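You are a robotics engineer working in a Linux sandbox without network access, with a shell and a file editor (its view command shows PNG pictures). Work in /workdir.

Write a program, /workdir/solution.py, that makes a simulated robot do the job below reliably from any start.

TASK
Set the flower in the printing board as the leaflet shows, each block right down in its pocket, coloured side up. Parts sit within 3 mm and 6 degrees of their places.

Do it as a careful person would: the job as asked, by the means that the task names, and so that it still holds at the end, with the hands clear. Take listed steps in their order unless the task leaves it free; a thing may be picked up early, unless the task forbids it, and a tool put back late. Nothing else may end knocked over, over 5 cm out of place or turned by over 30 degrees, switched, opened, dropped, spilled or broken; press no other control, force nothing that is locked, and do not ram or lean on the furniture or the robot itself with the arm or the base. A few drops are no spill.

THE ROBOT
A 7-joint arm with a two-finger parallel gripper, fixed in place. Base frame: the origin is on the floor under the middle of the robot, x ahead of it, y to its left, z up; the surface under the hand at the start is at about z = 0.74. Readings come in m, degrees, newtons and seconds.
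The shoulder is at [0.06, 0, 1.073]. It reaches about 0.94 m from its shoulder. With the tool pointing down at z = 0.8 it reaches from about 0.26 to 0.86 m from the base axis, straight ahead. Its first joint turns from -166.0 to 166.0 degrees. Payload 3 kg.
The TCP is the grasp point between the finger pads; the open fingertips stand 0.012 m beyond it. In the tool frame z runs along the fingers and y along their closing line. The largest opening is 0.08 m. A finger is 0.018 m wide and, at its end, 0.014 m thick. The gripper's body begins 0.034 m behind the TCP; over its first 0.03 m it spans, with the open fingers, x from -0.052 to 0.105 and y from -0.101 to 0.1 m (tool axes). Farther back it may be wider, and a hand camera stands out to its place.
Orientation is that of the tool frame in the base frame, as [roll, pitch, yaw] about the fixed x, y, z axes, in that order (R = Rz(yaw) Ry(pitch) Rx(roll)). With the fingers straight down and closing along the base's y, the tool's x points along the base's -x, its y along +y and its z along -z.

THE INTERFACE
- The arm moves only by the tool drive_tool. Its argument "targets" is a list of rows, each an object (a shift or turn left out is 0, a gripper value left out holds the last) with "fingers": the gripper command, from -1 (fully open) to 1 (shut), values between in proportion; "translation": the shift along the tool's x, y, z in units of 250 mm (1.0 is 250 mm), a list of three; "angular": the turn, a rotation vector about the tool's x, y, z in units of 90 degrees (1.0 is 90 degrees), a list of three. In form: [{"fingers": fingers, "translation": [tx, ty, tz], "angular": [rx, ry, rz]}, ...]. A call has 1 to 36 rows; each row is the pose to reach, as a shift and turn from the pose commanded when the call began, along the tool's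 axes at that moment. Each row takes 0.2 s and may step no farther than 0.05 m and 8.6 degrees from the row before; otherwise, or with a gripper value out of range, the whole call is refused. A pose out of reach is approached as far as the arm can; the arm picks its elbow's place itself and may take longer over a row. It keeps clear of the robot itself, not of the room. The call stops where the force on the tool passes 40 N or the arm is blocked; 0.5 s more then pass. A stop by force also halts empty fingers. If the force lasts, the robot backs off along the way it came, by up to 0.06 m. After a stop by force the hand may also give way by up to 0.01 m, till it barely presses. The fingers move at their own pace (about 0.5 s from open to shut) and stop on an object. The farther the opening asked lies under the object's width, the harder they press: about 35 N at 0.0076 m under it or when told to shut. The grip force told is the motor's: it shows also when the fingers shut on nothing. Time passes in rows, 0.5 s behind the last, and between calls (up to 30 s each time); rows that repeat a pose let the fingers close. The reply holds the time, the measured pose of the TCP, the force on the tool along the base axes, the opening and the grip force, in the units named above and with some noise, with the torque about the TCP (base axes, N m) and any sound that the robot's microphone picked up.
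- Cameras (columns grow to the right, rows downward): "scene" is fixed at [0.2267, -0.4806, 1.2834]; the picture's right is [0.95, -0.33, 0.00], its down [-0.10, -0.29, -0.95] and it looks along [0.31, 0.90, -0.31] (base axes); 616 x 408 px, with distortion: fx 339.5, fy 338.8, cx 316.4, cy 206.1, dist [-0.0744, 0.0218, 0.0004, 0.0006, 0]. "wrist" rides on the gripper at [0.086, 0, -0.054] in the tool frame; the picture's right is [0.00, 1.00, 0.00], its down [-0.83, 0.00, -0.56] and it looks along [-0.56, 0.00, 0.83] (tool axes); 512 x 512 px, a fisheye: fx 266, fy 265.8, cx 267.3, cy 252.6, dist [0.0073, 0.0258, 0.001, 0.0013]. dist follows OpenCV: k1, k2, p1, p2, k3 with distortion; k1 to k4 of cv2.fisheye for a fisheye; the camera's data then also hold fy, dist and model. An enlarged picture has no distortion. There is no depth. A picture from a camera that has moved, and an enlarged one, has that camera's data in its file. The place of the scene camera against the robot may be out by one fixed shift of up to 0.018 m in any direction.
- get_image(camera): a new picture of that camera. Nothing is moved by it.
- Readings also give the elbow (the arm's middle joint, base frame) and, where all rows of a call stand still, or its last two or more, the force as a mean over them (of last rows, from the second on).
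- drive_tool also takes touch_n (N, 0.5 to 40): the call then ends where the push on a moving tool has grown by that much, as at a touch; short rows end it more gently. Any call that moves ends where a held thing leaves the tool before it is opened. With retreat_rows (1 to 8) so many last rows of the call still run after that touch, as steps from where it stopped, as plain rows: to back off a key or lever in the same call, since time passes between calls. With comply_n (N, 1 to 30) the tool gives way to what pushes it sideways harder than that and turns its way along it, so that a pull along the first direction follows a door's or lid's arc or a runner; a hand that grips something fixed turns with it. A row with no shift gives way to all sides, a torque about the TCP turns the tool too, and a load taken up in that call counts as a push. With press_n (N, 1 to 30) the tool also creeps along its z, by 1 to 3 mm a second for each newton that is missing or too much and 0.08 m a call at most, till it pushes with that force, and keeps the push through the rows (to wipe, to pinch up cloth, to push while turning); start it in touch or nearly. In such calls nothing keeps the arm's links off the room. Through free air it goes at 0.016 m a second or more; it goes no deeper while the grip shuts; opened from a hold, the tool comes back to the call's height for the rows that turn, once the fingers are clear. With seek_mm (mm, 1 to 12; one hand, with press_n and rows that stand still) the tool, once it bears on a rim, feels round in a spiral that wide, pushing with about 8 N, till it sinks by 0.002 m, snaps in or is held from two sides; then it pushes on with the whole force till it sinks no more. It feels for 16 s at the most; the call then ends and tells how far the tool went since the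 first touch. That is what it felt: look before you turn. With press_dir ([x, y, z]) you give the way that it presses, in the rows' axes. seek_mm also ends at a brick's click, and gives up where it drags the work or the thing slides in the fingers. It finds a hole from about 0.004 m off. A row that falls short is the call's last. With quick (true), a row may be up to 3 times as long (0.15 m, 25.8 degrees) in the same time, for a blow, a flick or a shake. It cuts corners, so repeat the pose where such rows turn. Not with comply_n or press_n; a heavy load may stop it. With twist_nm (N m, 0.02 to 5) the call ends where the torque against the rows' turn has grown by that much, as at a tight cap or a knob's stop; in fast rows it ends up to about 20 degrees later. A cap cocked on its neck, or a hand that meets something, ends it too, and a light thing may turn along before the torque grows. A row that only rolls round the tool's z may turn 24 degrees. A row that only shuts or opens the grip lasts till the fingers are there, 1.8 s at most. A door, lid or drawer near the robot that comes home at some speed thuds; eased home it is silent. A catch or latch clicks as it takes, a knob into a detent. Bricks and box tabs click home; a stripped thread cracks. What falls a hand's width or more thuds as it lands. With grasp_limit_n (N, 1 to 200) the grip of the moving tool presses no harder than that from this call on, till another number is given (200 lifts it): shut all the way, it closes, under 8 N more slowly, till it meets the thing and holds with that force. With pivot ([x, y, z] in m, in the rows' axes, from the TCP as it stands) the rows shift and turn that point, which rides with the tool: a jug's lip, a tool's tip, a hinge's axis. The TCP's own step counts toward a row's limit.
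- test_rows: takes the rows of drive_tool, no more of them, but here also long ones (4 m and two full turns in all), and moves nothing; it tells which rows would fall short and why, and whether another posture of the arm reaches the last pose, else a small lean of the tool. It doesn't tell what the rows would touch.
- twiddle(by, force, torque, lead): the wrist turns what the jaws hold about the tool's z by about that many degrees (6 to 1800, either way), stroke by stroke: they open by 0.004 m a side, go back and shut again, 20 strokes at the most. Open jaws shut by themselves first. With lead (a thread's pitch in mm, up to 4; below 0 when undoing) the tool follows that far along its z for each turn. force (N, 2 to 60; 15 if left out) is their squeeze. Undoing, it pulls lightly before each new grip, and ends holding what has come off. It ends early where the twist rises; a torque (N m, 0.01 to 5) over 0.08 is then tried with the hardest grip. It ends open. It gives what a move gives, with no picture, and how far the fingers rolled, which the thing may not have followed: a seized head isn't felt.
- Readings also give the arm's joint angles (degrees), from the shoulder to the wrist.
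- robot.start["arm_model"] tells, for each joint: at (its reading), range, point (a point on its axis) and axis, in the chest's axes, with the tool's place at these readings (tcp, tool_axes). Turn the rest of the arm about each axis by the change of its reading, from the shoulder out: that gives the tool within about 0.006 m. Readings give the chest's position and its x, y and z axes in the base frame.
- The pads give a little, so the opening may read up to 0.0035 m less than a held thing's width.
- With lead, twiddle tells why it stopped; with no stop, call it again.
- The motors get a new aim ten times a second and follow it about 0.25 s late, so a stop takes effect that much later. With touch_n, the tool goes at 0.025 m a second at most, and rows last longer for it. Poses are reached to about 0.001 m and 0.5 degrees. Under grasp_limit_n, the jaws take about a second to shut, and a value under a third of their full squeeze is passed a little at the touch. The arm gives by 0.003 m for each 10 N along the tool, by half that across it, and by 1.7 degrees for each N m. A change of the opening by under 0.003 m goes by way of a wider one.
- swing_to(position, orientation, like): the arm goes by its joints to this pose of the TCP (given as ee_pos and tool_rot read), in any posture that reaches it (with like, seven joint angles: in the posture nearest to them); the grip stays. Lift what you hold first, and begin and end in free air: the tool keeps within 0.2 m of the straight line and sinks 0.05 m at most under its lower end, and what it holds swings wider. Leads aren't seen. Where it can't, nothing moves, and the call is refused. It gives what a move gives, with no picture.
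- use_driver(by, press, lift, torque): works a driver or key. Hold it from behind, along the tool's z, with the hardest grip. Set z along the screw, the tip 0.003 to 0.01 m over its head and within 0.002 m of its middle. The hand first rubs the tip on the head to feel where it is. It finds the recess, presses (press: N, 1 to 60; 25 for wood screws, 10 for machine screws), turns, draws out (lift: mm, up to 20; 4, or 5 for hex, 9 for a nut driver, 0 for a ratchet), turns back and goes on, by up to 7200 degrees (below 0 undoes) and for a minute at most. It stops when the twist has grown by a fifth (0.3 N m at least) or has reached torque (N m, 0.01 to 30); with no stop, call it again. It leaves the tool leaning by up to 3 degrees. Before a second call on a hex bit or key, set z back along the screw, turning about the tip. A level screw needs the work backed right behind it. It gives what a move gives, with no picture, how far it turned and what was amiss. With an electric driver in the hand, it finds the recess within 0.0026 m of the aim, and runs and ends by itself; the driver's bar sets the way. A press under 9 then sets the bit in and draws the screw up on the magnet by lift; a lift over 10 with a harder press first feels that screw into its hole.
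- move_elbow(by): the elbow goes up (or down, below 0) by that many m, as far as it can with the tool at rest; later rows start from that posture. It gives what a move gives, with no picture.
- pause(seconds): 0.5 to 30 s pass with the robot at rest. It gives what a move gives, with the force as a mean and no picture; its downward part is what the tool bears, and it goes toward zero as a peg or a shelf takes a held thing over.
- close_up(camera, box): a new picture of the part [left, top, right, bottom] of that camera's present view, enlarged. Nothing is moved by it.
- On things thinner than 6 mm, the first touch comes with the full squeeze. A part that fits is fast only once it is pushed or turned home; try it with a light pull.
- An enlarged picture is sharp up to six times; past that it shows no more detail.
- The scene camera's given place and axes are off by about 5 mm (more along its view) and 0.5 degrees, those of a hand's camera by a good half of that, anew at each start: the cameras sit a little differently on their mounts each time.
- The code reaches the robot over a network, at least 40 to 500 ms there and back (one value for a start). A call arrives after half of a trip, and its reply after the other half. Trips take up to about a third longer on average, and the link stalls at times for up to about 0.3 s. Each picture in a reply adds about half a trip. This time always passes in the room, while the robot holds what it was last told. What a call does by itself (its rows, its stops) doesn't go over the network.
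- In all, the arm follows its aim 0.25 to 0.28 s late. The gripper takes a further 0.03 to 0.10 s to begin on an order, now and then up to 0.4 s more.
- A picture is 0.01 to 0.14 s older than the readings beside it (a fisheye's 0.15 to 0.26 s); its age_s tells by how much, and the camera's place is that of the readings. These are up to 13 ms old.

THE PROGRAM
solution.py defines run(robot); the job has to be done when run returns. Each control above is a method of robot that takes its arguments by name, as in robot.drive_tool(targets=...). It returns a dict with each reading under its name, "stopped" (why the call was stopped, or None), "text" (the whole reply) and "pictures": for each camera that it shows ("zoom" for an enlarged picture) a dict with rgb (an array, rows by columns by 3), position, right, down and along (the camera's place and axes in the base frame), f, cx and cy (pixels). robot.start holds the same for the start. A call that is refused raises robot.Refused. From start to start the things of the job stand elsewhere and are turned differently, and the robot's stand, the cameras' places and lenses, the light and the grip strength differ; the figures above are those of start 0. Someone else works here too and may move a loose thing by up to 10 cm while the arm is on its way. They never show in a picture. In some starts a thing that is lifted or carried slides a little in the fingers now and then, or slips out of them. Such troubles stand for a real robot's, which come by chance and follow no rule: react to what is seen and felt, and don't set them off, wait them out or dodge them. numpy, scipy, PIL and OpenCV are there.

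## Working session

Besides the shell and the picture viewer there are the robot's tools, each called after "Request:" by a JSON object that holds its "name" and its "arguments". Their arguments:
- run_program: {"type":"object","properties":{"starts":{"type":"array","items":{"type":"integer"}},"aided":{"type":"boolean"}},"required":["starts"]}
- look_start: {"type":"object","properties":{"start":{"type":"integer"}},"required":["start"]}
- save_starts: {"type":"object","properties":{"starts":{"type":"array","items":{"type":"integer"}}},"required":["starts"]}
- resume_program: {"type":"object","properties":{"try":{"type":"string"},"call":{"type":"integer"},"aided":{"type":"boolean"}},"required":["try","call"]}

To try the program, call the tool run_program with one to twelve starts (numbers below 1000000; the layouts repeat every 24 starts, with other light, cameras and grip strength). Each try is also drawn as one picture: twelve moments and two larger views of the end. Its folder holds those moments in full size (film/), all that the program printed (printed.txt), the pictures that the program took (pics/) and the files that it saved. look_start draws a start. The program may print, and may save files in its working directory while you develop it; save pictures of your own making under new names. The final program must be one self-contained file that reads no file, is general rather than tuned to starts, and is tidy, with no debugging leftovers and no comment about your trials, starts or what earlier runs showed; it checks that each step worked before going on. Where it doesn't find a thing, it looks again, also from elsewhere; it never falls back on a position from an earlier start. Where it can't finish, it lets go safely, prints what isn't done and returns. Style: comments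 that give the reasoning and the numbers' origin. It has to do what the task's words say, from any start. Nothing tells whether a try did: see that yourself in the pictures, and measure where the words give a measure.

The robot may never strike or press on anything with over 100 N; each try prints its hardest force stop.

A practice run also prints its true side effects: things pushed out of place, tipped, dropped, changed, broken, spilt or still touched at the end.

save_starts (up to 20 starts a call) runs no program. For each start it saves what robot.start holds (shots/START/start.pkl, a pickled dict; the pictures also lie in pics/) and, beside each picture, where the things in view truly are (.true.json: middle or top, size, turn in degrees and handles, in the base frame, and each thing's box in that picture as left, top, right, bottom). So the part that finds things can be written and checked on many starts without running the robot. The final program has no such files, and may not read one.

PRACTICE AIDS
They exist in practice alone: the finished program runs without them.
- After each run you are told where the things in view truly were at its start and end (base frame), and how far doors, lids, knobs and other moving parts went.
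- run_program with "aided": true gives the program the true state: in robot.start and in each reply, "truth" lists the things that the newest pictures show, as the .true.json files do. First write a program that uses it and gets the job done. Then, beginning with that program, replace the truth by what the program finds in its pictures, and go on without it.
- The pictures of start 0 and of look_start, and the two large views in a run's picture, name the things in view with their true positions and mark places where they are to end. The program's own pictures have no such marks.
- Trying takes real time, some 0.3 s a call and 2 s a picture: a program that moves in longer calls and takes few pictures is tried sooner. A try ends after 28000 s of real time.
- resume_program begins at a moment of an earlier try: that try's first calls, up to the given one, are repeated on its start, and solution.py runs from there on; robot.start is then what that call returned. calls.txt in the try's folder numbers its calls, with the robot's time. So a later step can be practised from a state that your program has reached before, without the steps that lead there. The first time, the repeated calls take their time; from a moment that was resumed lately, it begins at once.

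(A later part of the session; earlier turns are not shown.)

```bash
cd /workdir && cat src/40_board.py src/50_blocks.py
```

```text
# ---------------------------------------------------------------------- the board and leaflet

def search_board(view):
    """Match the board's pattern on the picture as seen from above: (correlation, pose)."""
    cell, half = 3 * MM, 58                              # 58 cells span half its diagonal

    def detail(image):                                   # so that the pockets count most
        return cv2.GaussianBlur(image, (0, 0), 1.2) - cv2.GaussianBlur(image, (0, 0), 6)

    xs, ys = np.arange(-0.3, 1.1, cell), np.arange(-1.1, 1.1, cell)      # all within reach
    plan = view.sample(at_height(np.dstack(np.meshgrid(xs, ys)), TABLE_Z + BOARD_THICKNESS))
    warmth = detail(np.maximum(plan[..., 0] - plan[..., 2], 0))
    warmth[::2] += 0.5                                   # a blank area has no defined correlation

    def match(yaw):
        pattern = np.zeros((2 * half + 1, 2 * half + 1), np.float32)
        outlines = [(BOARD_CORNERS, 1)] + [(carried(pose, shape.rim), 0) for shape, pose in RIMS]
        for outline, value in outlines:
            cells = carried(turn(z=yaw), outline - BOARD_MIDDLE)[:, :2] / cell + half
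            cv2.fillPoly(pattern, [np.int32(np.round(cells))], value)
        scores = cv2.matchTemplate(warmth, detail(pattern), cv2.TM_CCOEFF_NORMED)
        _, score, _, (column, row) = cv2.minMaxLoc(scores)
        middle = shift(xs[column + half], ys[row + half], TABLE_Z + BOARD_THICKNESS)
        return score, yaw, middle @ turn(z=yaw) @ shift(*-BOARD_MIDDLE)

    _, rough, _ = max(match(yaw) for yaw in range(0, 360, 6))
    score, _, pose = max(match(yaw) for yaw in range(rough - 4, rough + 5))
    return score, pose


def calibrate(views, board):
    """Fit the board's pose and the hand camera's mounting error to the pockets' rims.

    Views from several headings tell a shifted camera from a shifted board; leaning ones do the
    same for the height.  Gives the board, the mount and the share of the rims that agree.
    """
    rims = np.vstack([carried(pose, shape.rim) for shape, pose in RIMS])
    tangents = np.vstack([shape.tangents @ pose[:3, :3].T for shape, pose in RIMS])

    def darker_inside(inner, outer):
        return np.clip(4 * (outer.sum(2) / (inner.sum(2) + 10) - 1), 0, 1)

    def poses(x):                                        # x is in mm and degrees
        return board @ shift(*MM * x[:3]) @ turn(z=x[3]), shift(*MM * x[4:7]) @ turn(*x[7:])

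    def misses(x):
        moved, mount = poses(x)
        return np.concatenate([(carried(inv(view.given @ mount) @ moved, points) * planes).sum(1)
                               for view, points, planes in seen]) / MM

    x = np.zeros(10)
    spread = np.array([30, 30, 5, 10, 3, 3, 3, 0.3, 0.3, 0.3])           # the errors to expect
    for reach in (8 * MM, 4 * MM, 2 * MM, 1 * MM):
        moved, mount = poses(x)
        along = tangents @ moved[:3, :3].T
        seen = []
        for view in views:
            view.mount = mount
            found, planes = find_edges(view, carried(moved, rims), along,
                                       np.cross(along, (0, 0, 1)), reach, darker_inside)
            seen.append((view, rims[found], planes @ view.pose[:3, :3]))
        x = least_squares(lambda x: np.r_[misses(x), 0.2 * x / spread], x, loss="soft_l1",
                          f_scale=0.1 * reach / MM).x
    return (*poses(x), (abs(misses(x)) < 0.4).sum() / (len(rims) * len(views)))


def search_leaflet(view, board):
    """Match the leaflet's brown drawings on white, behind the board: (correlation, pose)."""
    places = lattice(np.arange(-0.205, 0.21, 0.01), np.arange(0.005, 0.27, 0.01))
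    outlines = np.float32(LEAFLET_DRAWINGS)
    depth = [max(cv2.pointPolygonTest(o, tuple(p), True) for o in outlines) for p in places]
    pattern = np.clip(depth, -4 * MM, 4 * MM)
    pattern = unit(pattern - pattern.mean())
    warmth = np.clip((view.rgb[..., 0] - view.rgb[..., 2]) / (view.rgb[..., 0] + 12), 0, 0.25)
    points = on_card(places)

    def pose(x, y, yaw):
        return board @ shift(x, y, -BOARD_THICKNESS) @ turn(z=yaw)

    best, steps, span = np.array([0.2, 0.0, 0.0]), np.array([0.016, 0.02, 4.0]), range(-7, 8)
    for blur in (4, 2, 1, 1, 1):                         # from coarse to fine
        tries = best + steps * lattice(span, span, span)
        seen = view.sample(carried(np.array([pose(*t) for t in tries]), points),
                           cv2.GaussianBlur(warmth, (0, 0), blur))
        scores = unit(seen - seen.mean(1, keepdims=True)) @ pattern
        best, steps, span = tries[scores.argmax()], steps / 2, range(-3, 4)
    return scores.max(), pose(*best)


def read_petals(view, leaflet):
    """The six petals' kinds in the drawing "from above", or None if it isn't clear."""
    masks = view.colour_masks()
    angles = np.radians(PETAL_ANGLES)
    petals = DRAWN_FLOWER + DRAWN_PETAL_RADIUS * np.c_[-np.sin(angles), np.cos(angles)]
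    patches = carried(leaflet, on_card(petals[:, None] + MM * lattice(range(-6, 7), range(-6, 7))))
    yellow, orange = (view.sample(patches, np.float32(masks[colour])).mean(1)
                      for colour in ("yellow", "orange"))
    if abs(yellow - orange).min() < 0.1 or (yellow > orange).sum() != YELLOW.count:
        return None
    return [YELLOW if more else ORANGE for more in yellow > orange]


# -------------------------------------------------------------------------------- the blocks

class Block:
    def __init__(self, kind, pose, fallen=False):
        self.kind, self.pose = kind, pose
        self.fallen = fallen                             # anything but upright on the table

    @property
    def points(self):
        return carried(self.pose, self.kind.shape.hull)

    @property
    def middle(self):
        return carried(self.pose, self.kind.shape.middle)


def seated(pose, pocket):
    """Within two thirds of the 3 mm and 6 degrees that are allowed.  Its walls see to the yaw."""
    return apart(pose, pocket.pose) < 2 * MM and tilt_of(pose) < 4


def cap_mask(view, shape, pose):
    """Where a block's paint should show; seen from below, its foot hides a part."""
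    mask = view.outline(carried(pose, np.vstack(shape.cap)))
    if carried(inv(pose), view.eye)[2] < -CAP_HEIGHT:
        mask &= ~view.outline(carried(pose, np.vstack(shape.foot)))
    return mask


def cap_border(shape, eye):
    """The border of the paint as seen from eye, in the block's frame: points, tangents and
    outward directions.  An edge is on it where just one of its painted faces is in sight."""
    up = np.array([0.0, 0.0, 1.0])
    faces = (up, shape.normals + up, shape.normals)                      # top, bevel, wall
    visible = [((eye - ring) * face).sum(1) > 0 for ring, face in zip(shape.cap, faces)]
    chosen = np.concatenate([visible[0] != visible[1], visible[1] != visible[2], visible[2]])
    lower = np.sign(eye[2] + CAP_HEIGHT) * shape.normals - up
    return (np.vstack(shape.cap)[chosen], np.vstack([shape.tangents] * 3)[chosen],
            np.vstack([faces[1], faces[1], lower])[chosen])


# Which of a pose's six numbers may change.  Between the flat pads, a block can't roll.
LEVEL, GRIPPED, FREE = [0, 1, 5], [0, 1, 2, 4, 5], [0, 1, 2, 3, 4, 5]


def fit_block(views, kind, pose, free, reaches):
    """Draw a block's model onto the border of its paint, searching less far (mm) each round.
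    Gives the pose and the share of the border that then lies on an edge."""
    def leaving_paint(inner, outer):
        return paints(inner)[kind.colour] & ~paints(outer)[kind.colour]

    if kind.shape is DISC:                               # its turn doesn't show
        free = [axis for axis in free if axis != 5]
    for reach in reaches:
        slopes, misses, total = [], [], 0
        for view in views:
            eye, axes = carried(inv(pose), view.eye), pose[:3, :3]
            points, tangents, outward = cap_border(kind.shape, eye)
            if len(points) < 10:
                continue
            found, planes = find_edges(view, carried(pose, points), tangents @ axes.T,
                                       outward @ axes.T, reach * MM, leaving_paint, MEASURE(kind))
            planes, total = planes @ axes, total + len(points)
            slopes.append(np.c_[planes, np.radians(np.cross(points[found], planes)) / MM][:, free])
            misses.append(((points[found] - eye) * planes).sum(1) / MM)
        if sum(map(len, misses)) < 20:
            return pose, 0.0
        slopes, misses, change = np.vstack(slopes), np.concatenate(misses), np.zeros(6)
        for scale in reach * np.array([1, 0.5, 0.25, 0.15, 0.15]):       # outliers count ever less
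            weighted = slopes.T / (1 + ((misses + slopes @ change[free]) / scale) ** 2)
            change[free] = -np.linalg.solve(weighted @ slopes + 0.01 * reach ** 2 * np.eye(len(free)),
                                            weighted @ misses)
        pose = pose @ shift(*MM * change[:3]) @ turn(*change[3:])
    return pose, (abs(misses + slopes @ change[free]) < 0.6 * reaches[-1]).sum() / total


def search_pose(sights, shape, guess, spread):
    """The pose whose painted faces cover most of the paint and least else.

    sights: views, each with an image that is 1 on the paint, -1 off it and 0 where it is hidden.
    Poses are scattered round the guess (spread: three mm, three degrees), and round the best of
    them again, ever more narrowly.
    """
    random = np.random.default_rng(0)
    sights = [(view, cv2.GaussianBlur(np.float32(image), (0, 0), 1.5)) for view, image in sights]
    poses, count = guess[None], 2400
    for stage in range(9):
        steps, scatter = np.tile(np.eye(4), (count, 1, 1)), random.normal(0, spread, (count, 6))
        steps[:, :3, 3] = MM * scatter[:, :3]
        steps[:, :3, :3] = Rotation.from_rotvec(scatter[:, 3:], degrees=True).as_matrix()
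        poses = np.concatenate([poses, np.resize(poses, steps.shape) @ steps])
        points, areas = carried(poses, shape.skin), shape.areas @ poses[:, :3, :3].swapaxes(1, 2)
        scores = sum((np.maximum((areas * unit(view.eye - points)).sum(2), 0)
                      * view.sample(points, image)).sum(1) / norm(view.eye - poses[:, :3, 3], axis=1) ** 2
                     for view, image in sights)
        poses = poses[np.argsort(-scores)[:120 // (stage + 1)]]
        spread = 0.7 * np.minimum(spread, (4, 4, 4, 18, 18, 18))
    return poses[0]


def patches(view, mask, z):
    """The mask's solid patches that could be a cap or a part of one (a cap shows 2 to 25 square
    cm): (patch, its middle if it is at height z)."""
    mask = cv2.morphologyEx(np.uint8(mask), cv2.MORPH_CLOSE, np.ones((3, 3)))
    mask = cv2.morphologyEx(mask, cv2.MORPH_OPEN, np.ones((3, 3)))
    for contour in cv2.findContours(mask, cv2.RETR_EXTERNAL, cv2.CHAIN_APPROX_NONE)[0]:
        patch = cv2.drawContours(np.zeros_like(mask), [contour], 0, 1, -1).astype(bool)
        moments = cv2.moments(np.float32(view.on_level(contour, z)[:, :2] / MM))
        if patch.sum() > 40 and 120 < moments["m00"] < 6000 and mask[patch].mean() > 0.6:
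            yield patch, at_height(MM * np.array([moments["m10"], moments["m01"]]) / moments["m00"], z)


def upright_block(view, colour, patch, middle):
    """The upright block that explains a patch of paint with its top at middle, or None."""
    def overlap(kind, pose):
        mask = cap_mask(view, kind.shape, pose)
        return (mask & patch).sum() / (mask | patch).sum()

    # The patch holds the cap's near wall too, so its middle lies half way down the cap.
    sight = middle - view.eye
    place = shift(*(middle - sight * CAP_HEIGHT / 2 / sight[2])[:2], middle[2])
    tries = [(kind, place @ turn(z=yaw) @ shift(-kind.shape.middle[0]))
             for kind in KINDS if kind.colour == colour
             for yaw in range(0, 360 // len(kind.shape.fitting_turns), 12)]
    kind, rough = max(tries, key=lambda t: overlap(*t))
    if overlap(kind, rough) < 0.45:
        return None
    pose, agreed = max((fit_block([view], kind, rough @ turn(z=yaw), LEVEL, (5, 3, 2, 1.5))
                        for yaw in (0, 180)), key=lambda fit: fit[1])
    return Block(kind, pose) if agreed > 0.7 and overlap(kind, pose) > 0.6 else None


def fallen_block(sights, kinds, place):
    """The block of these kinds that lies near a place in any pose, by several views; or None."""
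    span = np.arange(-0.04, 0.041, 0.004)
    cube = place + lattice(span, span, span)
    paint = [view.sample(cube[None], cv2.GaussianBlur(np.float32(image > 0), (0, 0), 10))[0]
             for view, image in sights]
    guess = shift(*cube[np.prod(np.add(paint, 0.05), 0).argmax()])       # where all views see paint
    views, found = [view for view, _ in sights], []
    for kind, side in itertools.product(kinds, (0, 180)):
        pose = search_pose(sights, kind.shape, guess @ turn(x=side), (6, 6, 6, 90, 90, 90))
        found.append((*fit_block(views, kind, pose, FREE, (3, 2, 1.5)), kind))
    pose, agreed, kind = max(found, key=lambda fit: fit[1])
    print("   fallen", kind.name, pose[:3, 3] / MM, pose[2, :3], [round(f[1], 2) for f in found])  #DBG
    if kind.shape is DISC:                               # let its x be level, as the others' is
        pose = pose @ turn(z=np.degrees(np.arctan2(-pose[2, 0], pose[2, 1])))
    return Block(kind, pose, fallen=True) if agreed > 0.5 else None
```

```bash
cd /workdir && cat src/60_arm.py src/70_plan.py
```

```text
# ----------------------------------------------------------------------------------- the arm

DOWN = turn(y=180)           # fingers down, the hand camera looking along x
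WIDEST = 0.08
FINGERTIP = 12 * MM          # beyond the TCP
# Points of the tool's frame, after its given sizes: one finger's end, from its pad outward; and
# the body with the camera.
FINGER = MM * lattice(np.linspace(-9, 9, 5), np.linspace(0, 14, 4), (12, 0))
HAND = MM * np.vstack([lattice((-35, 0, 35), np.linspace(-101, 101, 13), (-34, -100)),
                       lattice((-52, 50, 70, 90, 108), (-24, -8, 8, 24), (-34, -70))])


def heading_of(tool):
    return np.degrees(np.arctan2(-tool[..., 0, 1], tool[..., 1, 1]))


def wrapped(angle):
    """An angle of the hand against the arm, in the turn that is centred on the last joint's range."""
    return (angle + 135) % 360 - 135


class Arm:
    """Drives the tool to poses of the base frame and tells which poses suit the arm."""

    def __init__(self, robot):
        self.robot, self.reading = robot, robot.start
        self.aim = self.pose                             # the commanded pose, which rows start from
        model = robot.start["arm_model"]
        shoulder, elbow, wrist = (np.array(model["point"][joint]) for joint in (0, 3, 4))
        self.shoulder = shoulder + robot.start["chest position"]
        self.upper, self.fore = norm(elbow - shoulder), norm(wrist - elbow)
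        self.crank = np.arccos(unit(wrist - elbow) @ model["axis"][4])
        self.hand = (model["tcp"] - wrist) @ model["axis"][6]
        self.offset = norm(np.cross(model["tcp"] - wrist, model["axis"][6]))

    @property
    def pose(self):
        pose = shift(*self.reading["ee_pos"])
        pose[:3, :3] = Rotation.from_euler("xyz", self.reading["tool_rot"], degrees=True).as_matrix()
        return pose

    @property
    def gap(self):
        return self.reading["finger_gap"]

    def strain(self, tools):
        """For a stack of tool poses: 0 where the arm is at ease, growing toward its full stretch
        and the wrist's stops, infinite beyond.  The elbow is taken to be up."""
        axis = tools[:, :3, 2]
        neck = wrist = tools[:, :3, 3] - self.hand * axis - self.shoulder
        out = unit(neck * (1, 1, 0))
        for _ in range(4):                               # the wrist's offset follows the forearm
            span = np.minimum(norm(wrist, axis=1), self.upper + self.fore - 1e-4)
            slope = (np.arccos((self.fore ** 2 + span ** 2 - self.upper ** 2) / (2 * self.fore * span))
                     - np.arcsin(unit(wrist)[:, 2]) + self.crank)[:, None]
            forearm = out * np.cos(slope) - (0, 0, 1) * np.sin(slope)
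            side = forearm + 0.15 * out                  # the elbow gives way where the two line up
            side = unit(side - axis * (side * axis).sum(1, keepdims=True))
            side *= np.sign((side * out).sum(1, keepdims=True))
            wrist = neck - self.offset * side
        spare = self.upper + self.fore - norm(wrist, axis=1)
        x, y = np.einsum("nik,ni->kn", tools[:, :3, :2], side)
        to_stop = 164 - abs(wrapped(np.degrees(np.arctan2(-y, -x))) - 45)
        cost = (np.maximum(0.04 - spare, 0) / 0.02) ** 2 + (np.maximum(25 - to_stop, 0) / 15) ** 2
        return np.where((spare > 0.008) & (to_stop > 0), cost, np.inf)

    @property
    def holding(self):
        """The motor's force shows on nothing too; the narrowest block is 14 mm wide."""
        return self.gap > 6 * MM and self.reading["grip_force"] > 3

    def way(self, start, goal):
        """Rows' poses along a straight line, eased in and out.  The hand turns the way round
        that doesn't cross the last joint's stop."""
        headings, leans = [], []
        for tool in (start, goal):
            x, y = tool[:2, 3] - self.shoulder[:2]
            bearing = np.degrees(np.arctan2(y, x))
            headings.append(bearing + wrapped(heading_of(tool) - bearing))
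            leans.append(rotation_vector(turn(z=-headings[-1]) @ tool @ DOWN))
        swing, lean, travel = headings[1] - headings[0], leans[1] - leans[0], (goal - start)[:3, 3]
        # A row may be 0.05 m and 8.6 degrees long; the first and last are half steps.
        # A block is carried at half speed, so that it doesn't tumble far should it slip out.
        count = int(max(norm(travel) / (0.02 if self.holding else 0.04), np.hypot(swing, norm(lean)) / 7.2)) + 1
        parts = np.r_[(np.arange(count) + 0.5) / count, 1]
        return [shift(*start[:3, 3] + part * travel) @ turn(z=headings[0] + part * swing)
                @ turn(*leans[0] + part * lean) @ DOWN for part in parts]

    def drive(self, poses, gap=None, **options):
        """Run through poses, one a row.  Tells whether it got to the end."""
        for first in range(0, len(poses), 36):
            part = poses[first:first + 36]
            rows = [{"translation": (step[:3, 3] / 0.25).tolist(),
                     "angular": (rotation_vector(step) / 90).tolist()}
                    for step in inv(self.aim) @ part]
            if gap is not None:
                rows[0]["fingers"] = float(np.clip(1 - 2 * gap / WIDEST, -1, 1))
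            self.reading = self.robot.drive_tool(targets=rows, **options)
            if self.reading["stopped"] and "as was asked" not in self.reading["stopped"]: print("   STOP", self.reading["clock"], self.reading["stopped"], self.reading["ee_pos"], self.reading["joint angles"])  #DBG
            if self.reading["stopped"]:                  # the command has moved to the tool
                self.aim = self.pose
                return False
            self.aim = part[-1]
        return True

    def move(self, goal, gap=None):
        return self.drive(self.way(self.aim, goal), gap)

    def feel(self, goal, touch_n, step=5 * MM):
        """Go straight toward goal till something is touched.  Tells whether the way was free."""
        angle = norm(rotation_vector(inv(self.aim) @ goal))
        count = int(max(apart(self.aim, goal) / step, angle / 4)) + 1
        return self.drive([between(self.aim, goal, (row + 1) / count) for row in range(count)],
                          touch_n=touch_n)

    def seek(self):
        """Feel round on a rim for the pocket and press home, lightly enough not to slide the grip."""
        self.drive([self.aim] * 2, press_n=8, seek_mm=3, press_dir=(-self.aim[2, :3]).tolist())
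        self.aim = self.pose

    def rise(self, height):
        return self.move(shift(z=height) @ self.aim)

    def set_gap(self, gap):
        self.drive([self.aim] * 2, gap)

    def settle(self):
        """Pictures are up to 0.26 s older than their readings, so let the arm come to rest.
        After a stop the commanded pose isn't known exactly.  The tool misses it by 1 mm at most,
        so a larger difference is an error of our own and is taken out."""
        self.reading = self.robot.pause(seconds=0.7)
        self.aim = between(self.aim, self.pose, np.interp(apart(self.aim, self.pose) / MM, (1, 3), (0.3, 0.9)))


# ---------------------------------------------------------------------------------- planning

HOVER = 0.05                 # from so far before a grip, the block is in mid picture
RELEASE = 6 * MM             # the fingers open by this much to let go among set blocks
DETOUR = 6                   # a second grip is worth a lean of 30 degrees, in the plans' costs

# The tool in the block's frame as it takes hold, and once the pads have squared the block up.
Grip = namedtuple("Grip", "taking holding width gap cost")
Plan = namedtuple("Plan", "cost block grip target pocket", defaults=[None] * 4)


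def grips(shape, yaws, pitches, rolls=(0,), offsets=(0,), side=0):
    """Ways to take a block across its widest part, or so far along it; side is the angle by which
    it has rolled over.  The fingertips go 12 mm down it, as 15 mm stand out of a pocket.  A yaw
    of 0 or 180 is square to it, and 90 holds it by its ends; between them the pads twist it.  A
    pitch, about the closing line, gains reach at no loss of hold; a roll is the last resort."""
    widest = shape.hull[shape.hull[:, 1] > shape.hull[:, 1].max() - 0.3 * MM, 0].mean()
    found = []
    for yaw, offset in itertools.product(yaws, offsets):
        frame = shift(widest + offset) @ turn(x=-side) @ turn(z=yaw)
        x, y, z = carried(inv(frame), shape.hull).T
        y = y[abs(x) < 10 * MM]                          # what lies between the 18 mm wide pads
        skew = 0 if shape is DISC else abs((yaw + 90) % 180 - 90)
        awkward = np.interp(skew, (0, 15, 45, 75, 90), (0, 2, 25, 12, 4)) + abs(offset) / 0.02
        for pitch, roll in itertools.product(pitches, rolls):
            contact = frame @ shift(0, (y.max() + y.min()) / 2, z.max() + (abs(pitch) / 12 - 6) * MM)
            taking, holding = (contact @ turn(y=-pitch) @ turn(x=r) @ DOWN @ shift(z=-6 * MM)
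                               for r in (roll, 0))
            if shape is DISC:                            # round, so it is square to any grip
                holding = turn(z=-yaw) @ holding
            cost = (pitch / 12) ** 2 + (roll / 4) ** 2 + awkward
            for room, tightness in ((8 * MM, 0), (5 * MM, 0.3), (2.5 * MM, 1.5)):
                gap = np.ptp(y) + 2 * room + abs(roll) * 0.2 * MM
                if gap <= WIDEST:
                    found.append(Grip(taking, holding, np.ptp(y), gap, cost + tightness))
    return found


class Obstacles:
    """A map of heights: the table, the board, blocks, and the leaflet with a margin of 12 mm."""
    CELL, HALF = 2 * MM, 700

    def __init__(self, board, leaflet, blocks):
        table = board[2, 3] - BOARD_THICKNESS
        self.heights = np.full((2 * self.HALF, 2 * self.HALF), table, np.float32)
        self.add(carried(board, BOARD_CORNERS))
        for block in blocks:
            self.add(block.points)
        width, height = LEAFLET_SIZE
        for x, _, z in on_card(lattice([0], np.arange(0, height + 0.01, 0.005))):
            slab = lattice((x - 12 * MM, 0.25), np.array([-1, 1]) * (width / 2 + 12 * MM), [z])
            self.add(carried(leaflet, slab))

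    def cells(self, points):
        return np.int32(np.clip(np.round(points[..., :2] / self.CELL) + self.HALF, 0, 2 * self.HALF - 1))

    def add(self, points):
        hull = cv2.convexHull(self.cells(points))
        left, top, width, height = cv2.boundingRect(hull)
        part = self.heights[top:top + height, left:left + width]
        body = cv2.fillConvexPoly(np.zeros_like(part), hull - (left, top), float(points[:, 2].max()))
        np.maximum(part, body, out=part)

    def room(self, points):
        """How far each set of points keeps above everything."""
        cells = self.cells(points)
        return (points[..., 2] - self.heights[cells[..., 1], cells[..., 0]]).min(-1)

    def allow(self, tools, gaps):
        """Which of these tool poses are free, with the fingers so far open."""
        finger = FINGER + np.multiply.outer(np.broadcast_to(gaps, len(tools)), [(0, 0.5, 0)])
        fingers = np.concatenate([finger, finger * (1, -1, 1)], 1)
        return (self.room(carried(tools, fingers)) > MM) & (self.room(carried(tools, HAND)) > 5 * MM)


class Planner:
    """Finds the easiest ways to move one block, toward these pockets, among the obstacles."""

    def __init__(self, arm, board, obstacles, block, pockets):
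        self.arm, self.board, self.obstacles = arm, board, obstacles
        self.block, self.shape, self.pockets = block, block.kind.shape, pockets
        self.square = grips(self.shape, sorted({0, 180, *self.shape.fitting_turns}), range(-15, 26, 5))

    def effort(self, tools, gaps):
        return np.where(self.obstacles.allow(tools, gaps), self.arm.strain(tools), np.inf)

    def taking_costs(self, pose, choices):
        return (self.effort(pose @ [grip.taking for grip in choices], [grip.gap for grip in choices])
                + [grip.cost for grip in choices])

    def best(self):
        _, y, z = self.block.pose[2, :3]
        rolled = np.degrees(np.arctan2(y, z))
        plans = [self.direct(self.block.pose)]
        if plans[0].cost > DETOUR:
            offsets = (0, -0.035, 0.035) if self.shape is BAR else (0,)
            choices = grips(self.shape, range(0, 360, 15), range(-20, 41, 10), range(-20, 21, 10), offsets)
            plans.append(self.detour(choices, *self.free_places()))
        if abs(rolled) > 45 and np.isinf(plans[-1].cost):
            side = 90 * round(rolled / 90)
            choices = grips(self.shape, (0, 180), range(-50, 51, 10), range(-30, 31, 10), side=side)
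            plans.append(self.detour(choices, self.tipping_places(side), 0))
        return min(plans, key=lambda plan: plan.cost)

    def direct(self, pose):
        """Straight from this pose to a pocket."""
        choices, aim = self.square, self.arm.aim
        taking = pose @ [grip.taking for grip in choices]
        # Small costs for travel and turning make the choice stay put as the hand comes near.
        costs = (self.taking_costs(pose, choices) + 2 * norm(taking[:, :2, 3] - aim[:2, 3], axis=1)
                 + 0.15 * norm(taking[:, :3, :3] - aim[:3, :3], axis=(1, 2)))
        best = Plan(np.inf)
        for pocket, angle in itertools.product(self.pockets, self.shape.fitting_turns):
            target = pocket.pose @ turn(z=angle)
            setting = target @ [grip.holding for grip in choices]
            total = (costs + self.effort(setting, [grip.width + RELEASE for grip in choices])
                     + 0.1 * norm(taking[:, :3, :3] - setting[:, :3, :3], axis=(1, 2)))
            if total.min() < best.cost:
                best = Plan(total.min(), self.block, choices[total.argmin()], target, pocket)
        return best

    def detour(self, choices, targets, onward):
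        """With one of these grips to one of these poses, which have the onward costs."""
        costs = self.taking_costs(self.block.pose, choices)
        for index in np.argsort(costs)[:min(30, np.isfinite(costs).sum())]:
            plan = self.parking(choices[index], targets, onward)
            if np.isfinite(plan.cost):
                return plan._replace(cost=costs[index] + DETOUR)
        return Plan(np.inf)

    def parking(self, grip, targets, onward):
        total = self.effort(targets @ grip.holding, WIDEST) + onward
        return Plan(total.min(), self.block, grip, targets[total.argmin()])

    def free_places(self):
        """Upright poses on bare table beside the board, and what it costs to go on from each."""
        places = lattice(np.arange(-0.2, 0.01, 0.02), np.r_[-0.4:-0.17:0.02, 0.18:0.41:0.02])
        places = carried(self.board, at_height(places, -BOARD_THICKNESS))
        around = lattice(*[np.arange(-0.06, 0.061, 0.005)] * 2, [0])     # for the open fingers
        crowded = self.obstacles.room(places[:, None] + around) < -MM
        reach = norm(places[:, :2] - self.arm.shoulder[:2], axis=1)
        cost = crowded + abs(reach - 0.6) + 0.3 * norm(places - self.block.middle, axis=1)
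        targets = np.array([shift(*places[cost.argmin()]) @ shift(z=BLOCK_HEIGHT) @ turn(z=yaw)
                            for yaw in range(0, 360, 30)])
        return targets, [min(self.direct(target).cost, 20) + 0.1 * norm(target - self.block.pose)
                         for target in targets]

    def tipping_places(self, side):
        """The hand is too wide to stand a block up that has rolled over.  But laid foot outward
        along the board's edge, with its middle 4 mm beyond, the block tips down the step by a
        quarter turn.  Near a corner, an end of it then sticks out for the next grip."""
        lying = turn(x=side) @ shift(*-self.shape.middle)
        lying[2, 3] -= carried(lying, self.shape.hull)[:, 2].min()
        targets = []
        for corner, yaw in itertools.product(BOARD_CORNERS, range(0, 360, 90)):
            across = abs(turn(z=yaw)[:3, 1])
            outward = np.sign(corner) * across
            pose = shift(*corner - 12 * MM * np.sign(corner) + 16 * MM * outward) @ turn(z=yaw) @ lying
            if corner[0] < 0 and pose[:3, 2] @ outward < 0.5:
                targets.append(self.board @ pose)
        return np.array(targets)
```

```bash
cd /workdir && cat src/80_job.py src/90_run.py; cat build.sh; cat dev/ed.py dev/rl.py dev/brief.py dev/show.sh
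```

```text
# ----------------------------------------------------------------------------------- the job

class Job:
    def __init__(self, robot):
        self.robot, self.arm = robot, Arm(robot)
        self.mount, self.cast = np.eye(4), None          # of the hand camera
        self.wide = View(robot.start["pictures"]["wrist"])
        self.camera = inv(self.arm.pose) @ self.wide.given
        self.board = self.leaflet = None
        self.pockets = []                                # each as the block that is to sit in it
        self.filled = []                                 # the pockets that are seen to be
        self.loose = []                                  # all other blocks, as last seen

    @property
    def table(self):
        return self.board[2, 3] - BOARD_THICKNESS

    def empty_pockets(self, kind):
        return [pocket for pocket in self.pockets if pocket.kind is kind and pocket not in self.filled]

    def missing(self):
        """The kinds of which a block's place isn't known."""
        known = [block.kind for block in self.filled + self.loose]
        return [kind for kind in KINDS if known.count(kind) < kind.count]

    def obstacles(self, without=None):
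        blocks = [block for block in self.filled + self.loose if block is not without]
        return Obstacles(self.board, self.leaflet, blocks)

    def planner(self, block, pockets):
        return Planner(self.arm, self.board, self.obstacles(without=block), block, pockets)

    # Moving about

    def travel(self, goal, gap=None):
        """Go to a pose over the table: straight, or else by way of places that are higher and
        farther from the leaflet, where the arm is also less stretched."""
        arm, obstacles = self.arm, self.obstacles()
        routes = []
        for back, up in ((0, 0), (0.07, 0), (0.14, 0), (0.07, 0.03), (0.14, 0.06)):
            aside = shift(*-back * self.board[:2, 0], up)
            stops = [arm.aim, aside @ arm.aim, aside @ goal, goal] if back else [arm.aim, goal]
            route = [pose for leg in zip(stops, stops[1:]) for pose in arm.way(*leg)]
            tools = np.array(route)
            routes.append(((~obstacles.allow(tools, max(arm.gap, gap or 0))).sum(),
                           np.isinf(arm.strain(tools)).sum(), len(routes), route))
            if routes[-1][:2] == (0, 0):
                break
        if len(routes) > 1: print("   routes", [r[:3] for r in routes])  #DBG
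        return arm.drive(min(routes)[-1], gap)

    def outlook(self, x, y, z, heading, lean):
        """A tool pose over the board's frame, drawn toward the robot till it is in easy reach."""
        tool = self.board @ shift(x, y, z) @ turn(z=heading) @ turn(y=-lean) @ DOWN
        inward = unit(self.arm.shoulder[:2] - tool[:2, 3])
        steps = np.arange(0, 0.2, 0.01)
        tools = np.array([shift(*inward * step) @ tool for step in steps])
        return tools[np.argmin(self.arm.strain(tools) + 10 * steps)]

    # Looking

    def picture(self):
        self.arm.settle()
        return View(self.robot.get_image(camera="wrist")["pictures"]["wrist"], self.mount, self.cast)

    def close_up(self, points, margin=0.1):
        """An enlarged picture of the hand camera that holds these points."""
        self.wide.given, self.wide.mount = self.arm.pose @ self.camera, self.mount
        pixels = self.wide.pixels(points)
        half = min((0.5 + margin) * np.ptp(pixels, axis=0).max(), 0.38 * self.wide.size.min())
        middle = np.clip((pixels.min(0) + pixels.max(0)) / 2, half, self.wide.size - 1 - half)
        box = [int(side) for side in (*middle - half, *middle + half)]
        return View(self.robot.close_up(camera="wrist", box=box)["pictures"]["zoom"],
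                    self.mount, self.cast)

    def board_guesses(self):
        """Where the board may be: by the first pictures, then by new ones from along the table."""
        found = [search_board(View(picture)) for picture in self.robot.start["pictures"].values()]
        for bearing in (0, 35, 70, 0, -35, -70, None):
            yield from (pose for score, pose in sorted(found, key=lambda f: -f[0]) if score > 0.35)
            if bearing is not None:
                self.arm.move(turn(z=bearing) @ shift(0.5, 0, TABLE_Z + 0.28) @ DOWN)
                found = [search_board(self.picture()), search_board(self.scene_view())]

    def scene_view(self):
        return View(self.robot.get_image(camera="scene")["pictures"]["scene"])

    def find_board(self):
        """Confirm a guess from above, higher than the leaflet's top."""
        for guess in self.board_guesses():
            x, y = carried(guess, BOARD_MIDDLE)[:2] - self.arm.shoulder[:2]
            self.arm.move(shift(*self.arm.shoulder[:2]) @ turn(z=np.degrees(np.arctan2(y, x)))
                          @ shift(np.clip(np.hypot(x, y) - 0.04, 0.4, 0.68), 0, TABLE_Z + 0.29)
                          @ turn(y=-8) @ DOWN, WIDEST)
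            view = self.picture()
            score, self.board = search_board(view)
            print("board", round(score, 2), self.board[:3, 3], yaw_of(self.board))  #DBG
            if score > 0.5:
                self.cast = view.cast
                return view
        raise GiveUp("the board wasn't found")

    def find_leaflet(self, view):
        score, pose = search_leaflet(view, self.board)
        print("leaflet", round(score, 2), (inv(self.board) @ pose)[:2, 3], yaw_of(inv(self.board) @ pose))  #DBG
        if score > 0.65:
            self.leaflet = pose
        return score > 0.65

    def read_leaflet(self, view):
        """The kinds of the six petals, from the leaflet's drawing of the finished board."""
        for sideways in (0.0, 0.08, -0.08, 0.0):
            if self.find_leaflet(view) or self.find_leaflet(self.scene_view()):
                flower = carried(self.leaflet, on_card(DRAWN_FLOWER + lattice(*[(-0.05, 0.05)] * 2)))
                sideways += carried(inv(self.board), flower.mean(0))[1]
            self.arm.move(self.outlook(-0.06, sideways, 0.2, 0, 18))
            view = self.picture()
            if self.find_leaflet(view):
                flower = carried(self.leaflet, on_card(DRAWN_FLOWER + lattice(*[(-0.05, 0.05)] * 2)))
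                petals = read_petals(self.close_up(flower), self.leaflet)
                if petals:
                    return petals
        raise GiveUp("the leaflet couldn't be read")

    def measure_board(self):
        """Calibrate on the board from three headings and several leans.  The hand stands so that
        all pockets are in the picture and none behind a finger."""
        views = []
        for higher in (0.0, 0.03):
            for x, y, z, heading, lean in ((-0.13, 0, 0.17, 0, 18), (-0.05, -0.01, 0.15, -90, 0),
                                           (0.06, 0, 0.16, 0, -18), (-0.05, 0.01, 0.15, 90, 0)):
                self.travel(self.outlook(x, y, z + higher, heading, lean))
                self.arm.settle()
                views.append(self.close_up(carried(self.board, BOARD_CORNERS), margin=-0.05))
            board, mount, agreed = calibrate(views, self.board)
            print("calibrated", board[:3, 3] / MM, yaw_of(board), mount[:3, 3] / MM, rotation_vector(mount), agreed)  #DBG
            if agreed > 0.6:
                self.board, self.mount = board, mount
                return
        raise GiveUp("the pockets couldn't be measured")

    def over_board(self, point):
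        place = carried(inv(self.board), point)[:2]
        return bool((place > BOARD_CORNERS[0, :2]).all() and (place < BOARD_CORNERS[2, :2]).all())

    def worth_a_look(self, view, point):
        """Not seen at a grazing angle (under 25 degrees), and not a drawing on the leaflet."""
        x, y, _ = carried(inv(self.leaflet), point)
        return unit(view.eye - point)[2] > 0.42 and (x < 0 or abs(y) > LEAFLET_SIZE[0] / 2)

    def in_sight(self, view, block):
        """In the picture, and in front of the fingertips."""
        to_tool = self.camera @ inv(view.given)
        eye, sight = carried(to_tool, view.eye), (block.points - view.eye) @ to_tool[:3, :3].T
        passing = eye[0] + sight[:, 0] * (FINGERTIP - eye[2]) / np.maximum(sight[:, 2], 1e-6)
        clear = view.shows(block.points) & (passing > 10 * MM)
        return clear.mean() > 0.8 and self.worth_a_look(view, block.middle)

    def unexplained(self, view, blocks):
        """The paint in a picture, less that of these blocks."""
        masks = view.colour_masks()
        for block in blocks:
            known = np.uint8(cap_mask(view, block.kind.shape, block.pose))
            masks[block.kind.colour] &= cv2.dilate(known, np.ones((5, 5))) == 0
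        return masks

    def look(self):
        """Bring the loose blocks up to date with a new picture.  Gives those seen in it, and the
        colour and place of any paint that they don't explain."""
        view = self.picture()
        masks = view.colour_masks()
        seen, strays = [], []
        for block in [block for block in self.loose if self.in_sight(view, block)]:
            cap = cap_mask(view, block.kind.shape, block.pose)
            if (masks[block.kind.colour] & cap).sum() < 0.4 * cap.sum():
                print("   gone", block.kind.name, block.pose[:3, 3])  #DBG
                self.loose.remove(block)
            elif block.fallen:
                seen.append(block)
        fixed = self.filled + [block for block in self.loose if block.fallen]
        for colour, mask in self.unexplained(view, fixed).items():
            for patch, middle in patches(view, mask, self.table + BLOCK_HEIGHT):
                if self.worth_a_look(view, middle):
                    block = None if self.over_board(middle) else upright_block(view, colour, patch, middle)
                    if block:
                        seen.append(block)
                    else:
                        strays.append((patch.sum(), colour, middle))
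        self.loose = seen + [old for old in self.loose
                             if all(norm(old.middle - new.middle) > 0.015 for new in seen)]
        return seen, [stray[1:] for stray in sorted(strays, key=lambda stray: -stray[0])]

    def inspect(self, kinds, place):
        """Look at a place from three sides for a block of these kinds, all of one colour."""
        obstacles, sights, headings = self.obstacles(), [], []
        # From here the place is in the upper half of the picture, clear of the fingers.
        options = lattice(range(0, 360, 20), (0, 15, -15, 30), (0.07, 0.11, 0.15), (0.03, 0.08))
        tools = np.array([shift(*place) @ turn(z=heading) @ turn(y=-lean) @ shift(past, 0, height) @ DOWN
                          for heading, lean, height, past in options])
        costs = (np.where(obstacles.allow(tools, WIDEST), self.arm.strain(tools), np.inf)
                 + abs(options[:, 1:]) @ (0.03, 10, 10))
        for _ in range(3 if np.isfinite(costs.min()) else 0):
            alike = sum(np.cos(np.radians(options[:, 0] - heading) / 2) ** 4 for heading in headings)
            best = np.argmin(costs + 8 * alike + 0.2 * norm(tools - self.arm.aim, axis=(1, 2)))
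            headings.append(options[best, 0])
            self.travel(tools[best], WIDEST)
            view = self.picture()
            paint = self.unexplained(view, self.filled + self.loose)[kinds[0].colour]
            hidden = sum(view.outline(block.points) for block in self.filled + self.loose)
            sights.append((view, np.where(paint, 1, np.where(hidden, 0, -1))))
        block = fallen_block(sights, kinds, place) if sights else None
        import pickle; pickle.dump(([(v.rgb.astype("uint8"), v.given, i.astype("int8")) for v, i in sights], [k.name for k in kinds], place), open("inspect%d.pkl" % self.arm.reading["clock"], "wb"))  #DBG
        if block:
            pockets = [pocket for pocket in self.empty_pockets(block.kind) if seated(block.pose, pocket)]
            self.filled += pockets
            self.loose += [] if pockets else [block]

    def search(self, outlooks):
        """Look from one place after another till no block is missing.  Most are upright on the
        table and known at a glance; if that isn't enough, stray paint is looked at closely."""
        strays, inspected = [], []
        for outlook in outlooks:
            if self.missing():
                self.travel(self.outlook(*outlook), WIDEST)
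                strays += self.look()[1]
        for colour, place in strays:
            kinds = [kind for kind in self.missing() if kind.colour == colour]
            known = [block.middle for block in self.filled + self.loose if block.kind.colour == colour]
            if kinds and len(inspected) < 6 and all(norm(place - other) > 0.025 for other in known + inspected):
                print("   inspect", colour, place / MM)  #DBG
                inspected.append(place)
                self.inspect(kinds, place)

    def find_missing(self, near=None):
        """Search near a place first, then all over the table, then again from other sides."""
        if near is not None:
            x, y, _ = carried(inv(self.board), near)
            self.search([(min(x + 0.03, 0.03), y, 0.17, 0, 0)])
        self.search([(-0.06, 0.25, 0.15, 90, -8), (-0.08, 0.42, 0.15, 90, -8), (-0.16, 0.1, 0.15, 0, -8),
                     (-0.16, -0.1, 0.15, 0, -8), (-0.06, -0.25, 0.15, -90, -8),
                     (-0.08, -0.42, 0.15, -90, -8), (-0.02, 0, 0.17, 0, 10)])
        self.search([(x, y, 0.18, 0, 15) for x, side in ((-0.02, -1), (-0.22, 1))
                     for y in side * np.array([-0.5, -0.3, -0.1, 0.1, 0.3, 0.5])])
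        for b in self.loose: print("   seen", b.kind.name, b.pose[:3, 3] / MM, round(yaw_of(b.pose), 1))  #DBG

    def sits(self, pocket, view):
        """Whether an oblique close-up shows the right block level and right down in its pocket:
        a block that stood 2 mm proud would seem shifted by as much."""
        pose, agreed = fit_block([view], pocket.kind, pocket.pose, LEVEL, (2, 1.2))
        d = inv(pocket.pose) @ pose; print("   sits", d[:2, 3] / MM, round(yaw_of(d), 1), round(agreed, 2))  #DBG
        return agreed > 0.7 and seated(pose, pocket)

    # Handling

    def plan(self, kind):
        """What to do next in this step of the leaflet.  A block on the board goes first, as it
        may lie over a pocket; if its turn hasn't come, it is only set aside."""
        pockets = self.empty_pockets(kind)
        plans = [self.planner(block, pockets if block.kind is kind else []).best()
                 for block in self.loose if self.over_board(block.middle)]
        if not plans:
            # The wrist can't turn every petal to every pocket, so share the pockets out.
            blocks = [block for block in self.loose if block.kind is kind][:len(pockets)]
            table = [[self.planner(block, [pocket]).best() for pocket in pockets] for block in blocks]
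            plans = min(([row[column] for row, column in zip(table, columns)]
                         for columns in itertools.permutations(range(len(pockets)))),
                        key=lambda plans: sum(min(plan.cost, 100) for plan in plans))
        return min(plans + [Plan(np.inf)], key=lambda plan: plan.cost)

    def approach(self, kind):
        """Come over a block and see it there, since it may have been moved.  Gives the plan."""
        seen = []
        for _ in range(6):
            plan = self.plan(kind)
            if np.isinf(plan.cost):
                break
            hover = plan.block.pose @ plan.grip.taking @ shift(z=-HOVER)
            print("   plan", plan.block.kind.name, round(plan.cost, 2), "direct" if plan.pocket else "DETOUR %s" % plan.target[:3, 3], plan.block.pose[:3, 3] / MM, round(yaw_of(plan.block.pose), 1), "grip", np.round(Rotation.from_matrix((plan.grip.taking @ DOWN)[:3, :3]).as_euler("ZYX", degrees=True)), round(plan.grip.gap - plan.grip.width, 3))  #DBG
            near = plan.block in seen and apart(hover, self.arm.aim) < 0.03
            if self.travel(hover, plan.grip.gap) and near:
                return plan
            seen, _ = self.look()
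            if plan.block in self.loose and plan.block not in seen:      # not as it was
                print("   not confirmed")  #DBG
                self.loose.remove(plan.block)
            if plan.block.kind in self.missing():
                self.find_missing(near=plan.block.middle)
        return None

    def take(self, plan):
        """Tells whether the block is then in the fingers as planned."""
        arm, tool = self.arm, plan.block.pose @ plan.grip.taking
        if arm.feel(tool, touch_n=5) or apart(arm.pose, tool) < 4 * MM:
            arm.set_gap(0)
            print("   gripped", arm.gap, plan.grip.width, (arm.pose - tool)[:3, 3] / MM)  #DBG
            # The pads give by up to 3.5 mm; a block that is only set aside may be held any way.
            if arm.holding and (not plan.pocket or abs(arm.gap + MM - plan.grip.width) < 3 * MM):
                return True
        print("   NOT TAKEN", (arm.pose - tool)[:3, 3] / MM)  #DBG
        self.let_go(plan.grip.gap)
        return False

    def carry(self, plan):
        """Lift the block 15 mm above all that is on its way and bring it over its target."""
        arm, shape = self.arm, plan.block.kind.shape
        over = plan.target @ plan.grip.holding
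        tools = np.array(arm.way(arm.aim, over))
        room = self.obstacles().room(carried(tools @ inv(plan.grip.holding), shape.hull))
        over[2, 3] = (tools[:, 2, 3] - room).max() + 15 * MM
        return arm.rise(max(over[2, 3] - arm.aim[2, 3], 5 * MM)) and self.travel(over)

    def held_pose(self, kind, expected):
        """The block's pose in the tool's frame, as it may have slid; None if it isn't seen there."""
        self.arm.settle()
        if not self.arm.holding:
            return None
        tool = self.arm.pose
        view = self.close_up(carried(tool @ expected, kind.shape.hull), margin=0.25)
        pose, agreed = fit_block([view], kind, tool @ expected, GRIPPED, (4, 2, 1, 0.7))
        if agreed < 0.8:
            print("   (held", agreed)  #DBG
            sight = (view, np.where(view.colour_masks()[kind.colour], 1, -1))
            slid = search_pose([sight], kind.shape, tool @ expected, (5, 1, 5, 0, 10, 4))
            pose, agreed = max((pose, agreed), fit_block([view], kind, slid, GRIPPED, (2, 1, 0.7)),
                               key=lambda fit: fit[1])
        d = inv(expected) @ inv(tool) @ pose; print("   held", d[:3, 3] / MM, rotation_vector(d), round(agreed, 2))  #DBG
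        return inv(tool) @ pose if agreed > 0.55 else None

    def insert(self, plan):
        """Feel the held block down to its pocket's floor.  Tells whether it is in the pocket."""
        arm, held = self.arm, inv(plan.grip.holding)

        def tool_for(height):                            # of the block over the pocket's floor
            return shift(z=height) @ plan.target @ inv(held)

        def height():
            return (arm.pose @ held - plan.target)[2, 3]

        for _ in range(3):
            held = self.held_pose(plan.block.kind, held)
            if held is None or not arm.feel(tool_for(POCKET_DEPTH + 4 * MM), touch_n=3, step=3 * MM):
                break
            arm.feel(tool_for(-3 * MM), touch_n=3, step=MM)
            print("   down", (arm.pose @ held - plan.target)[:3, 3] / MM)  #DBG
            if arm.holding and MM < height() < POCKET_DEPTH / 2:         # it rubs on a wall
                arm.feel(tool_for(-3 * MM), touch_n=8, step=MM)
                print("   pushed", (arm.pose @ held - plan.target)[:3, 3] / MM, arm.reading["contact_force"])  #DBG
            if arm.holding and height() > POCKET_DEPTH / 3:              # the arm missed by over the play
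                arm.seek()
                print("   sought", (arm.pose @ held - plan.target)[:3, 3] / MM)  #DBG
            if height() < POCKET_DEPTH / 3:
                return True
            arm.rise(15 * MM)
        return False

    def let_go(self, gap):
        self.arm.set_gap(gap)
        self.arm.move(self.arm.aim @ shift(z=-HOVER))

    def set_down(self):
        """Lower the block till it bears, and open wide so that it is free to settle."""
        self.arm.feel(shift(z=self.table - self.arm.aim[2, 3]) @ self.arm.aim, touch_n=2, step=2 * MM)
        self.let_go(WIDEST)

    def move_block(self, plan):
        """Carry a plan out, and find where the block is afterwards."""
        arm, pocket = self.arm, plan.pocket
        self.loose.remove(plan.block)
        if self.take(plan) and self.carry(plan) and pocket and self.insert(plan):
            self.let_go(plan.grip.width + RELEASE)
            arm.settle()
            if self.sits(pocket, self.close_up(pocket.points)):
                self.filled.append(pocket)
        elif arm.holding:
            if pocket:                                   # back to the table, for a new grip
                print("   NOT INSERTED")  #DBG
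                planner = self.planner(plan.block, [pocket])
                self.carry(planner.parking(plan.grip, *planner.free_places()))
            self.set_down()
        if plan.block.kind in self.missing():
            self.find_missing(near=arm.aim[:3, 3])

    def prepare(self):
        petals = self.read_leaflet(self.find_board())
        print("petals", [k.colour for k in petals])  #DBG
        self.measure_board()
        seat = shift(z=BLOCK_HEIGHT - POCKET_DEPTH)
        self.pockets = [Block(kind, self.board @ pose @ seat)
                        for kind, (_, pose) in zip([CENTRE, *petals, STALK, LEAVES, LEAVES], RIMS)]
        import pickle; pickle.dump((self.board, self.mount, self.cast, self.leaflet, self.camera), open("cal.pkl", "wb"))  #DBG
        self.find_missing()

    def review(self):
        """With the hand well clear, see whether all blocks still sit."""
        self.travel(self.outlook(-0.1, 0, 0.17, 0, 15), WIDEST)
        self.arm.settle()
        view = self.close_up(np.vstack([pocket.points for pocket in self.pockets]), margin=0.03)
        self.filled = [pocket for pocket in self.pockets if self.sits(pocket, view)]
        self.loose = []
        self.find_missing(near=self.board[:3, 3])

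    def work(self):
        self.prepare()
        tries = Counter()
        while len(self.filled) < len(self.pockets):
            kind = next(kind for kind in KINDS if self.empty_pockets(kind))
            tries[kind] += 1
            print("==", kind.name, self.arm.reading["clock"])  #DBG
            if tries[kind] > kind.count + 10:
                raise GiveUp(f"a {kind.name} doesn't go into its pocket")
            plan = self.approach(kind)
            if not plan:                                 # look at everything afresh, once
                self.loose = []
                self.find_missing()
                plan = self.approach(kind)
            if plan:
                self.move_block(plan)
            elif self.empty_pockets(kind):
                raise GiveUp(f"no {kind.name} is found where it can be gripped")
            if len(self.filled) == len(self.pockets):
                self.review()
        print("filled", len(self.filled), self.arm.reading["clock"])  #DBG


def run(robot):
    np.set_printoptions(precision=2, suppress=True, linewidth=200)  #DBG
    job = Job(robot)
    try:
        job.work()
    except GiveUp as trouble:
        print("Not done:", trouble)
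    print(" " * 2600 + ".")  #DBG
#!/bin/bash
cd /workdir
if [ "$1" = final ]; then cat src/[0-9]*.py | grep -v '#DBG' > solution.py; else cat src/[0-9]*.py > solution.py; fi
python3 -c "import ast;ast.parse(open('/workdir/solution.py').read())"; wc -l solution.py
def sub(name,old,new,count=1):
    import glob
    p=glob.glob('/workdir/src/%s*.py'%name)[0]; s=open(p).read()
    assert old in s,(name,old[:60])
    open(p,'w').write(s.replace(old,new,count))
def span(name,a,b,new):
    import glob
    p=glob.glob('/workdir/src/%s*.py'%name)[0]; s=open(p).read()
    i=s.index(a); j=s.index(b,i) if b else len(s)
    open(p,'w').write(s[:i]+new+s[j:])
from vis import *
KS=[CENTRE,YELLOW,ORANGE,YELLOW,ORANGE,YELLOW,ORANGE,STALK,LEAVES,LEAVES]
class Run:
    def __init__(s,n,start='*'):
        s.dir=glob.glob('/workdir/runs/%03d_start%s/'%(n,start))[0]
        s.board,s.mount,s.cast,s.leaflet,s.camera=pickle.load(open(s.dir+'cal.pkl','rb'))
        ks=list(KS)
        for l in open(s.dir+'printed.txt'):
            if l.startswith('petals'): ks[1:7]=[YELLOW if c=='yellow' else ORANGE for c in eval(l[7:])]
        s.pockets=[Block(k,s.board@p@shift(z=15*MM)) for k,(_,p) in zip(ks,RIMS)]
    def files(s,cam): return sorted((f[:-4] for f in glob.glob(s.dir+'pics/*_%s.png'%cam)),key=lambda f:int(f.split('/')[-1].split('_')[0]))
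    def view(s,f):
        v=View(load(f if '/' in f else s.dir+'pics/'+f),s.mount,s.cast); v.tool=v.given@inv(s.camera); v.name=f.split('/')[-1]; return v
def draw(v,kind,pose,img=None,col=(0,255,255)):
    img=np.uint8(np.clip(v.rgb*1.2,0,255)).copy() if img is None else img
    pts,_,_=cap_border(kind.shape,carried(inv(pose),v.eye))
    for u in v.pixels(carried(pose,pts)): cv2.circle(img,tuple(np.int32(u*16)),12,col,-1,cv2.LINE_AA,4)
    return img
def maskimg(v):
    m=v.colour_masks(); img=np.uint8(v.rgb.mean(2,keepdims=True).repeat(3,2)*0.6)
    for c,col in dict(brown=(200,0,200),orange=(255,90,0),yellow=(255,255,0),green=(0,220,0)).items(): img[m[c]]=col
    return img
def rgb8(v): return np.uint8(np.clip(v.rgb,0,255))
def truth(st):
    out={}
    for cam in ('scene','wrist'):
        for t in json.load(open('/workdir/shots/%d/pics/000_%s.true.json'%(st,cam)))['things']:
            k=[k for k in KINDS if t['name']==k.name+' block']
            if k: out[tuple(t['centre'])]=Block(k[0],shift(*t['centre'][:2],.763)@turn(z=t['yaw']+(180 if k[0].shape is PETAL else 0)))
    return list(out.values())
def survey_views(r):
    out=[]
    for f in r.files('wrist'):
        v=r.view(f)
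        if v.tool[2,3]<0.83: break
        if v.tool[2,3]<0.95: out.append(v)
    return out
ALL=[(8,5)]+[(9,s) for s in range(4)]+[(10,s) for s in (4,6,7,8,9,10,11)]
import sys,glob,re
import numpy as np
for d in sorted(sum((glob.glob('/workdir/runs/%03d_*'%int(n)) for n in sys.argv[1:]),[])):
    L=[l.rstrip() for l in open(d+'/printed.txt') if len(l.strip())>1]
    print('####',d.split('/')[-1],'pics',len(glob.glob(d+'/pics/*.png')),'|',' '.join(l.split()[0][0]+l.split()[1] for l in L if l.startswith(('board','leaflet'))),''.join(c[0] for l in L if l.startswith('petals') for c in eval(l[7:])),[l[11:33]+l.split()[-1][:4] for l in L if l.startswith('calib')])
    held=[float(l.split()[-1]) for l in L if l.startswith('   held')]; sits=[float(l.split()[-1]) for l in L if l.startswith('   sits')]
    if held and sits: print('  held min',min(held),'sits min',min(sits),'seeks',sum('sought' in l for l in L),'steps',sum(l.startswith('==') for l in L))
    step=''
    for l in L:
        if l.startswith('=='): step=l; continue
        nums=[float(x) for x in re.findall(r'-?\d+\.\d*',l)]
        w=l.split()[0]
        if w in('board','leaflet','petals','calibrated','seen','down') or 'sank and bears' in l: continue
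        if w=='plan' and 'direct' in l and nums[0]<4: continue
        if w=='gripped' and max(map(abs,nums[2:]))<2.5 and abs(nums[0]+.001-nums[1])<.001: continue
        if w=='held' and nums[-1]>=.8 and max(map(abs,nums[:6]))<4: continue
        if w=='sought' and abs(nums[2])<1.5: continue
        if w=='sits' and nums[-1]>.75 and np.hypot(*nums[:2])<1.6: continue
        if w=='routes' and re.search(r'\(0\), np.int64\(0\), \d\)\]',l): continue
        if step: print(' ',step); step=''
        print(l.replace('np.int64','').replace('np.float64','').replace('the commanded pose is now the measured one','')[:190])
#!/bin/bash
# brief log of a run
for r in "$@"; do echo "#### $r"; grep -v "^   seen\|^ *$\|sank and bears" /workdir/runs/${r}/printed.txt | cut -c1-${W:-150}; done
```

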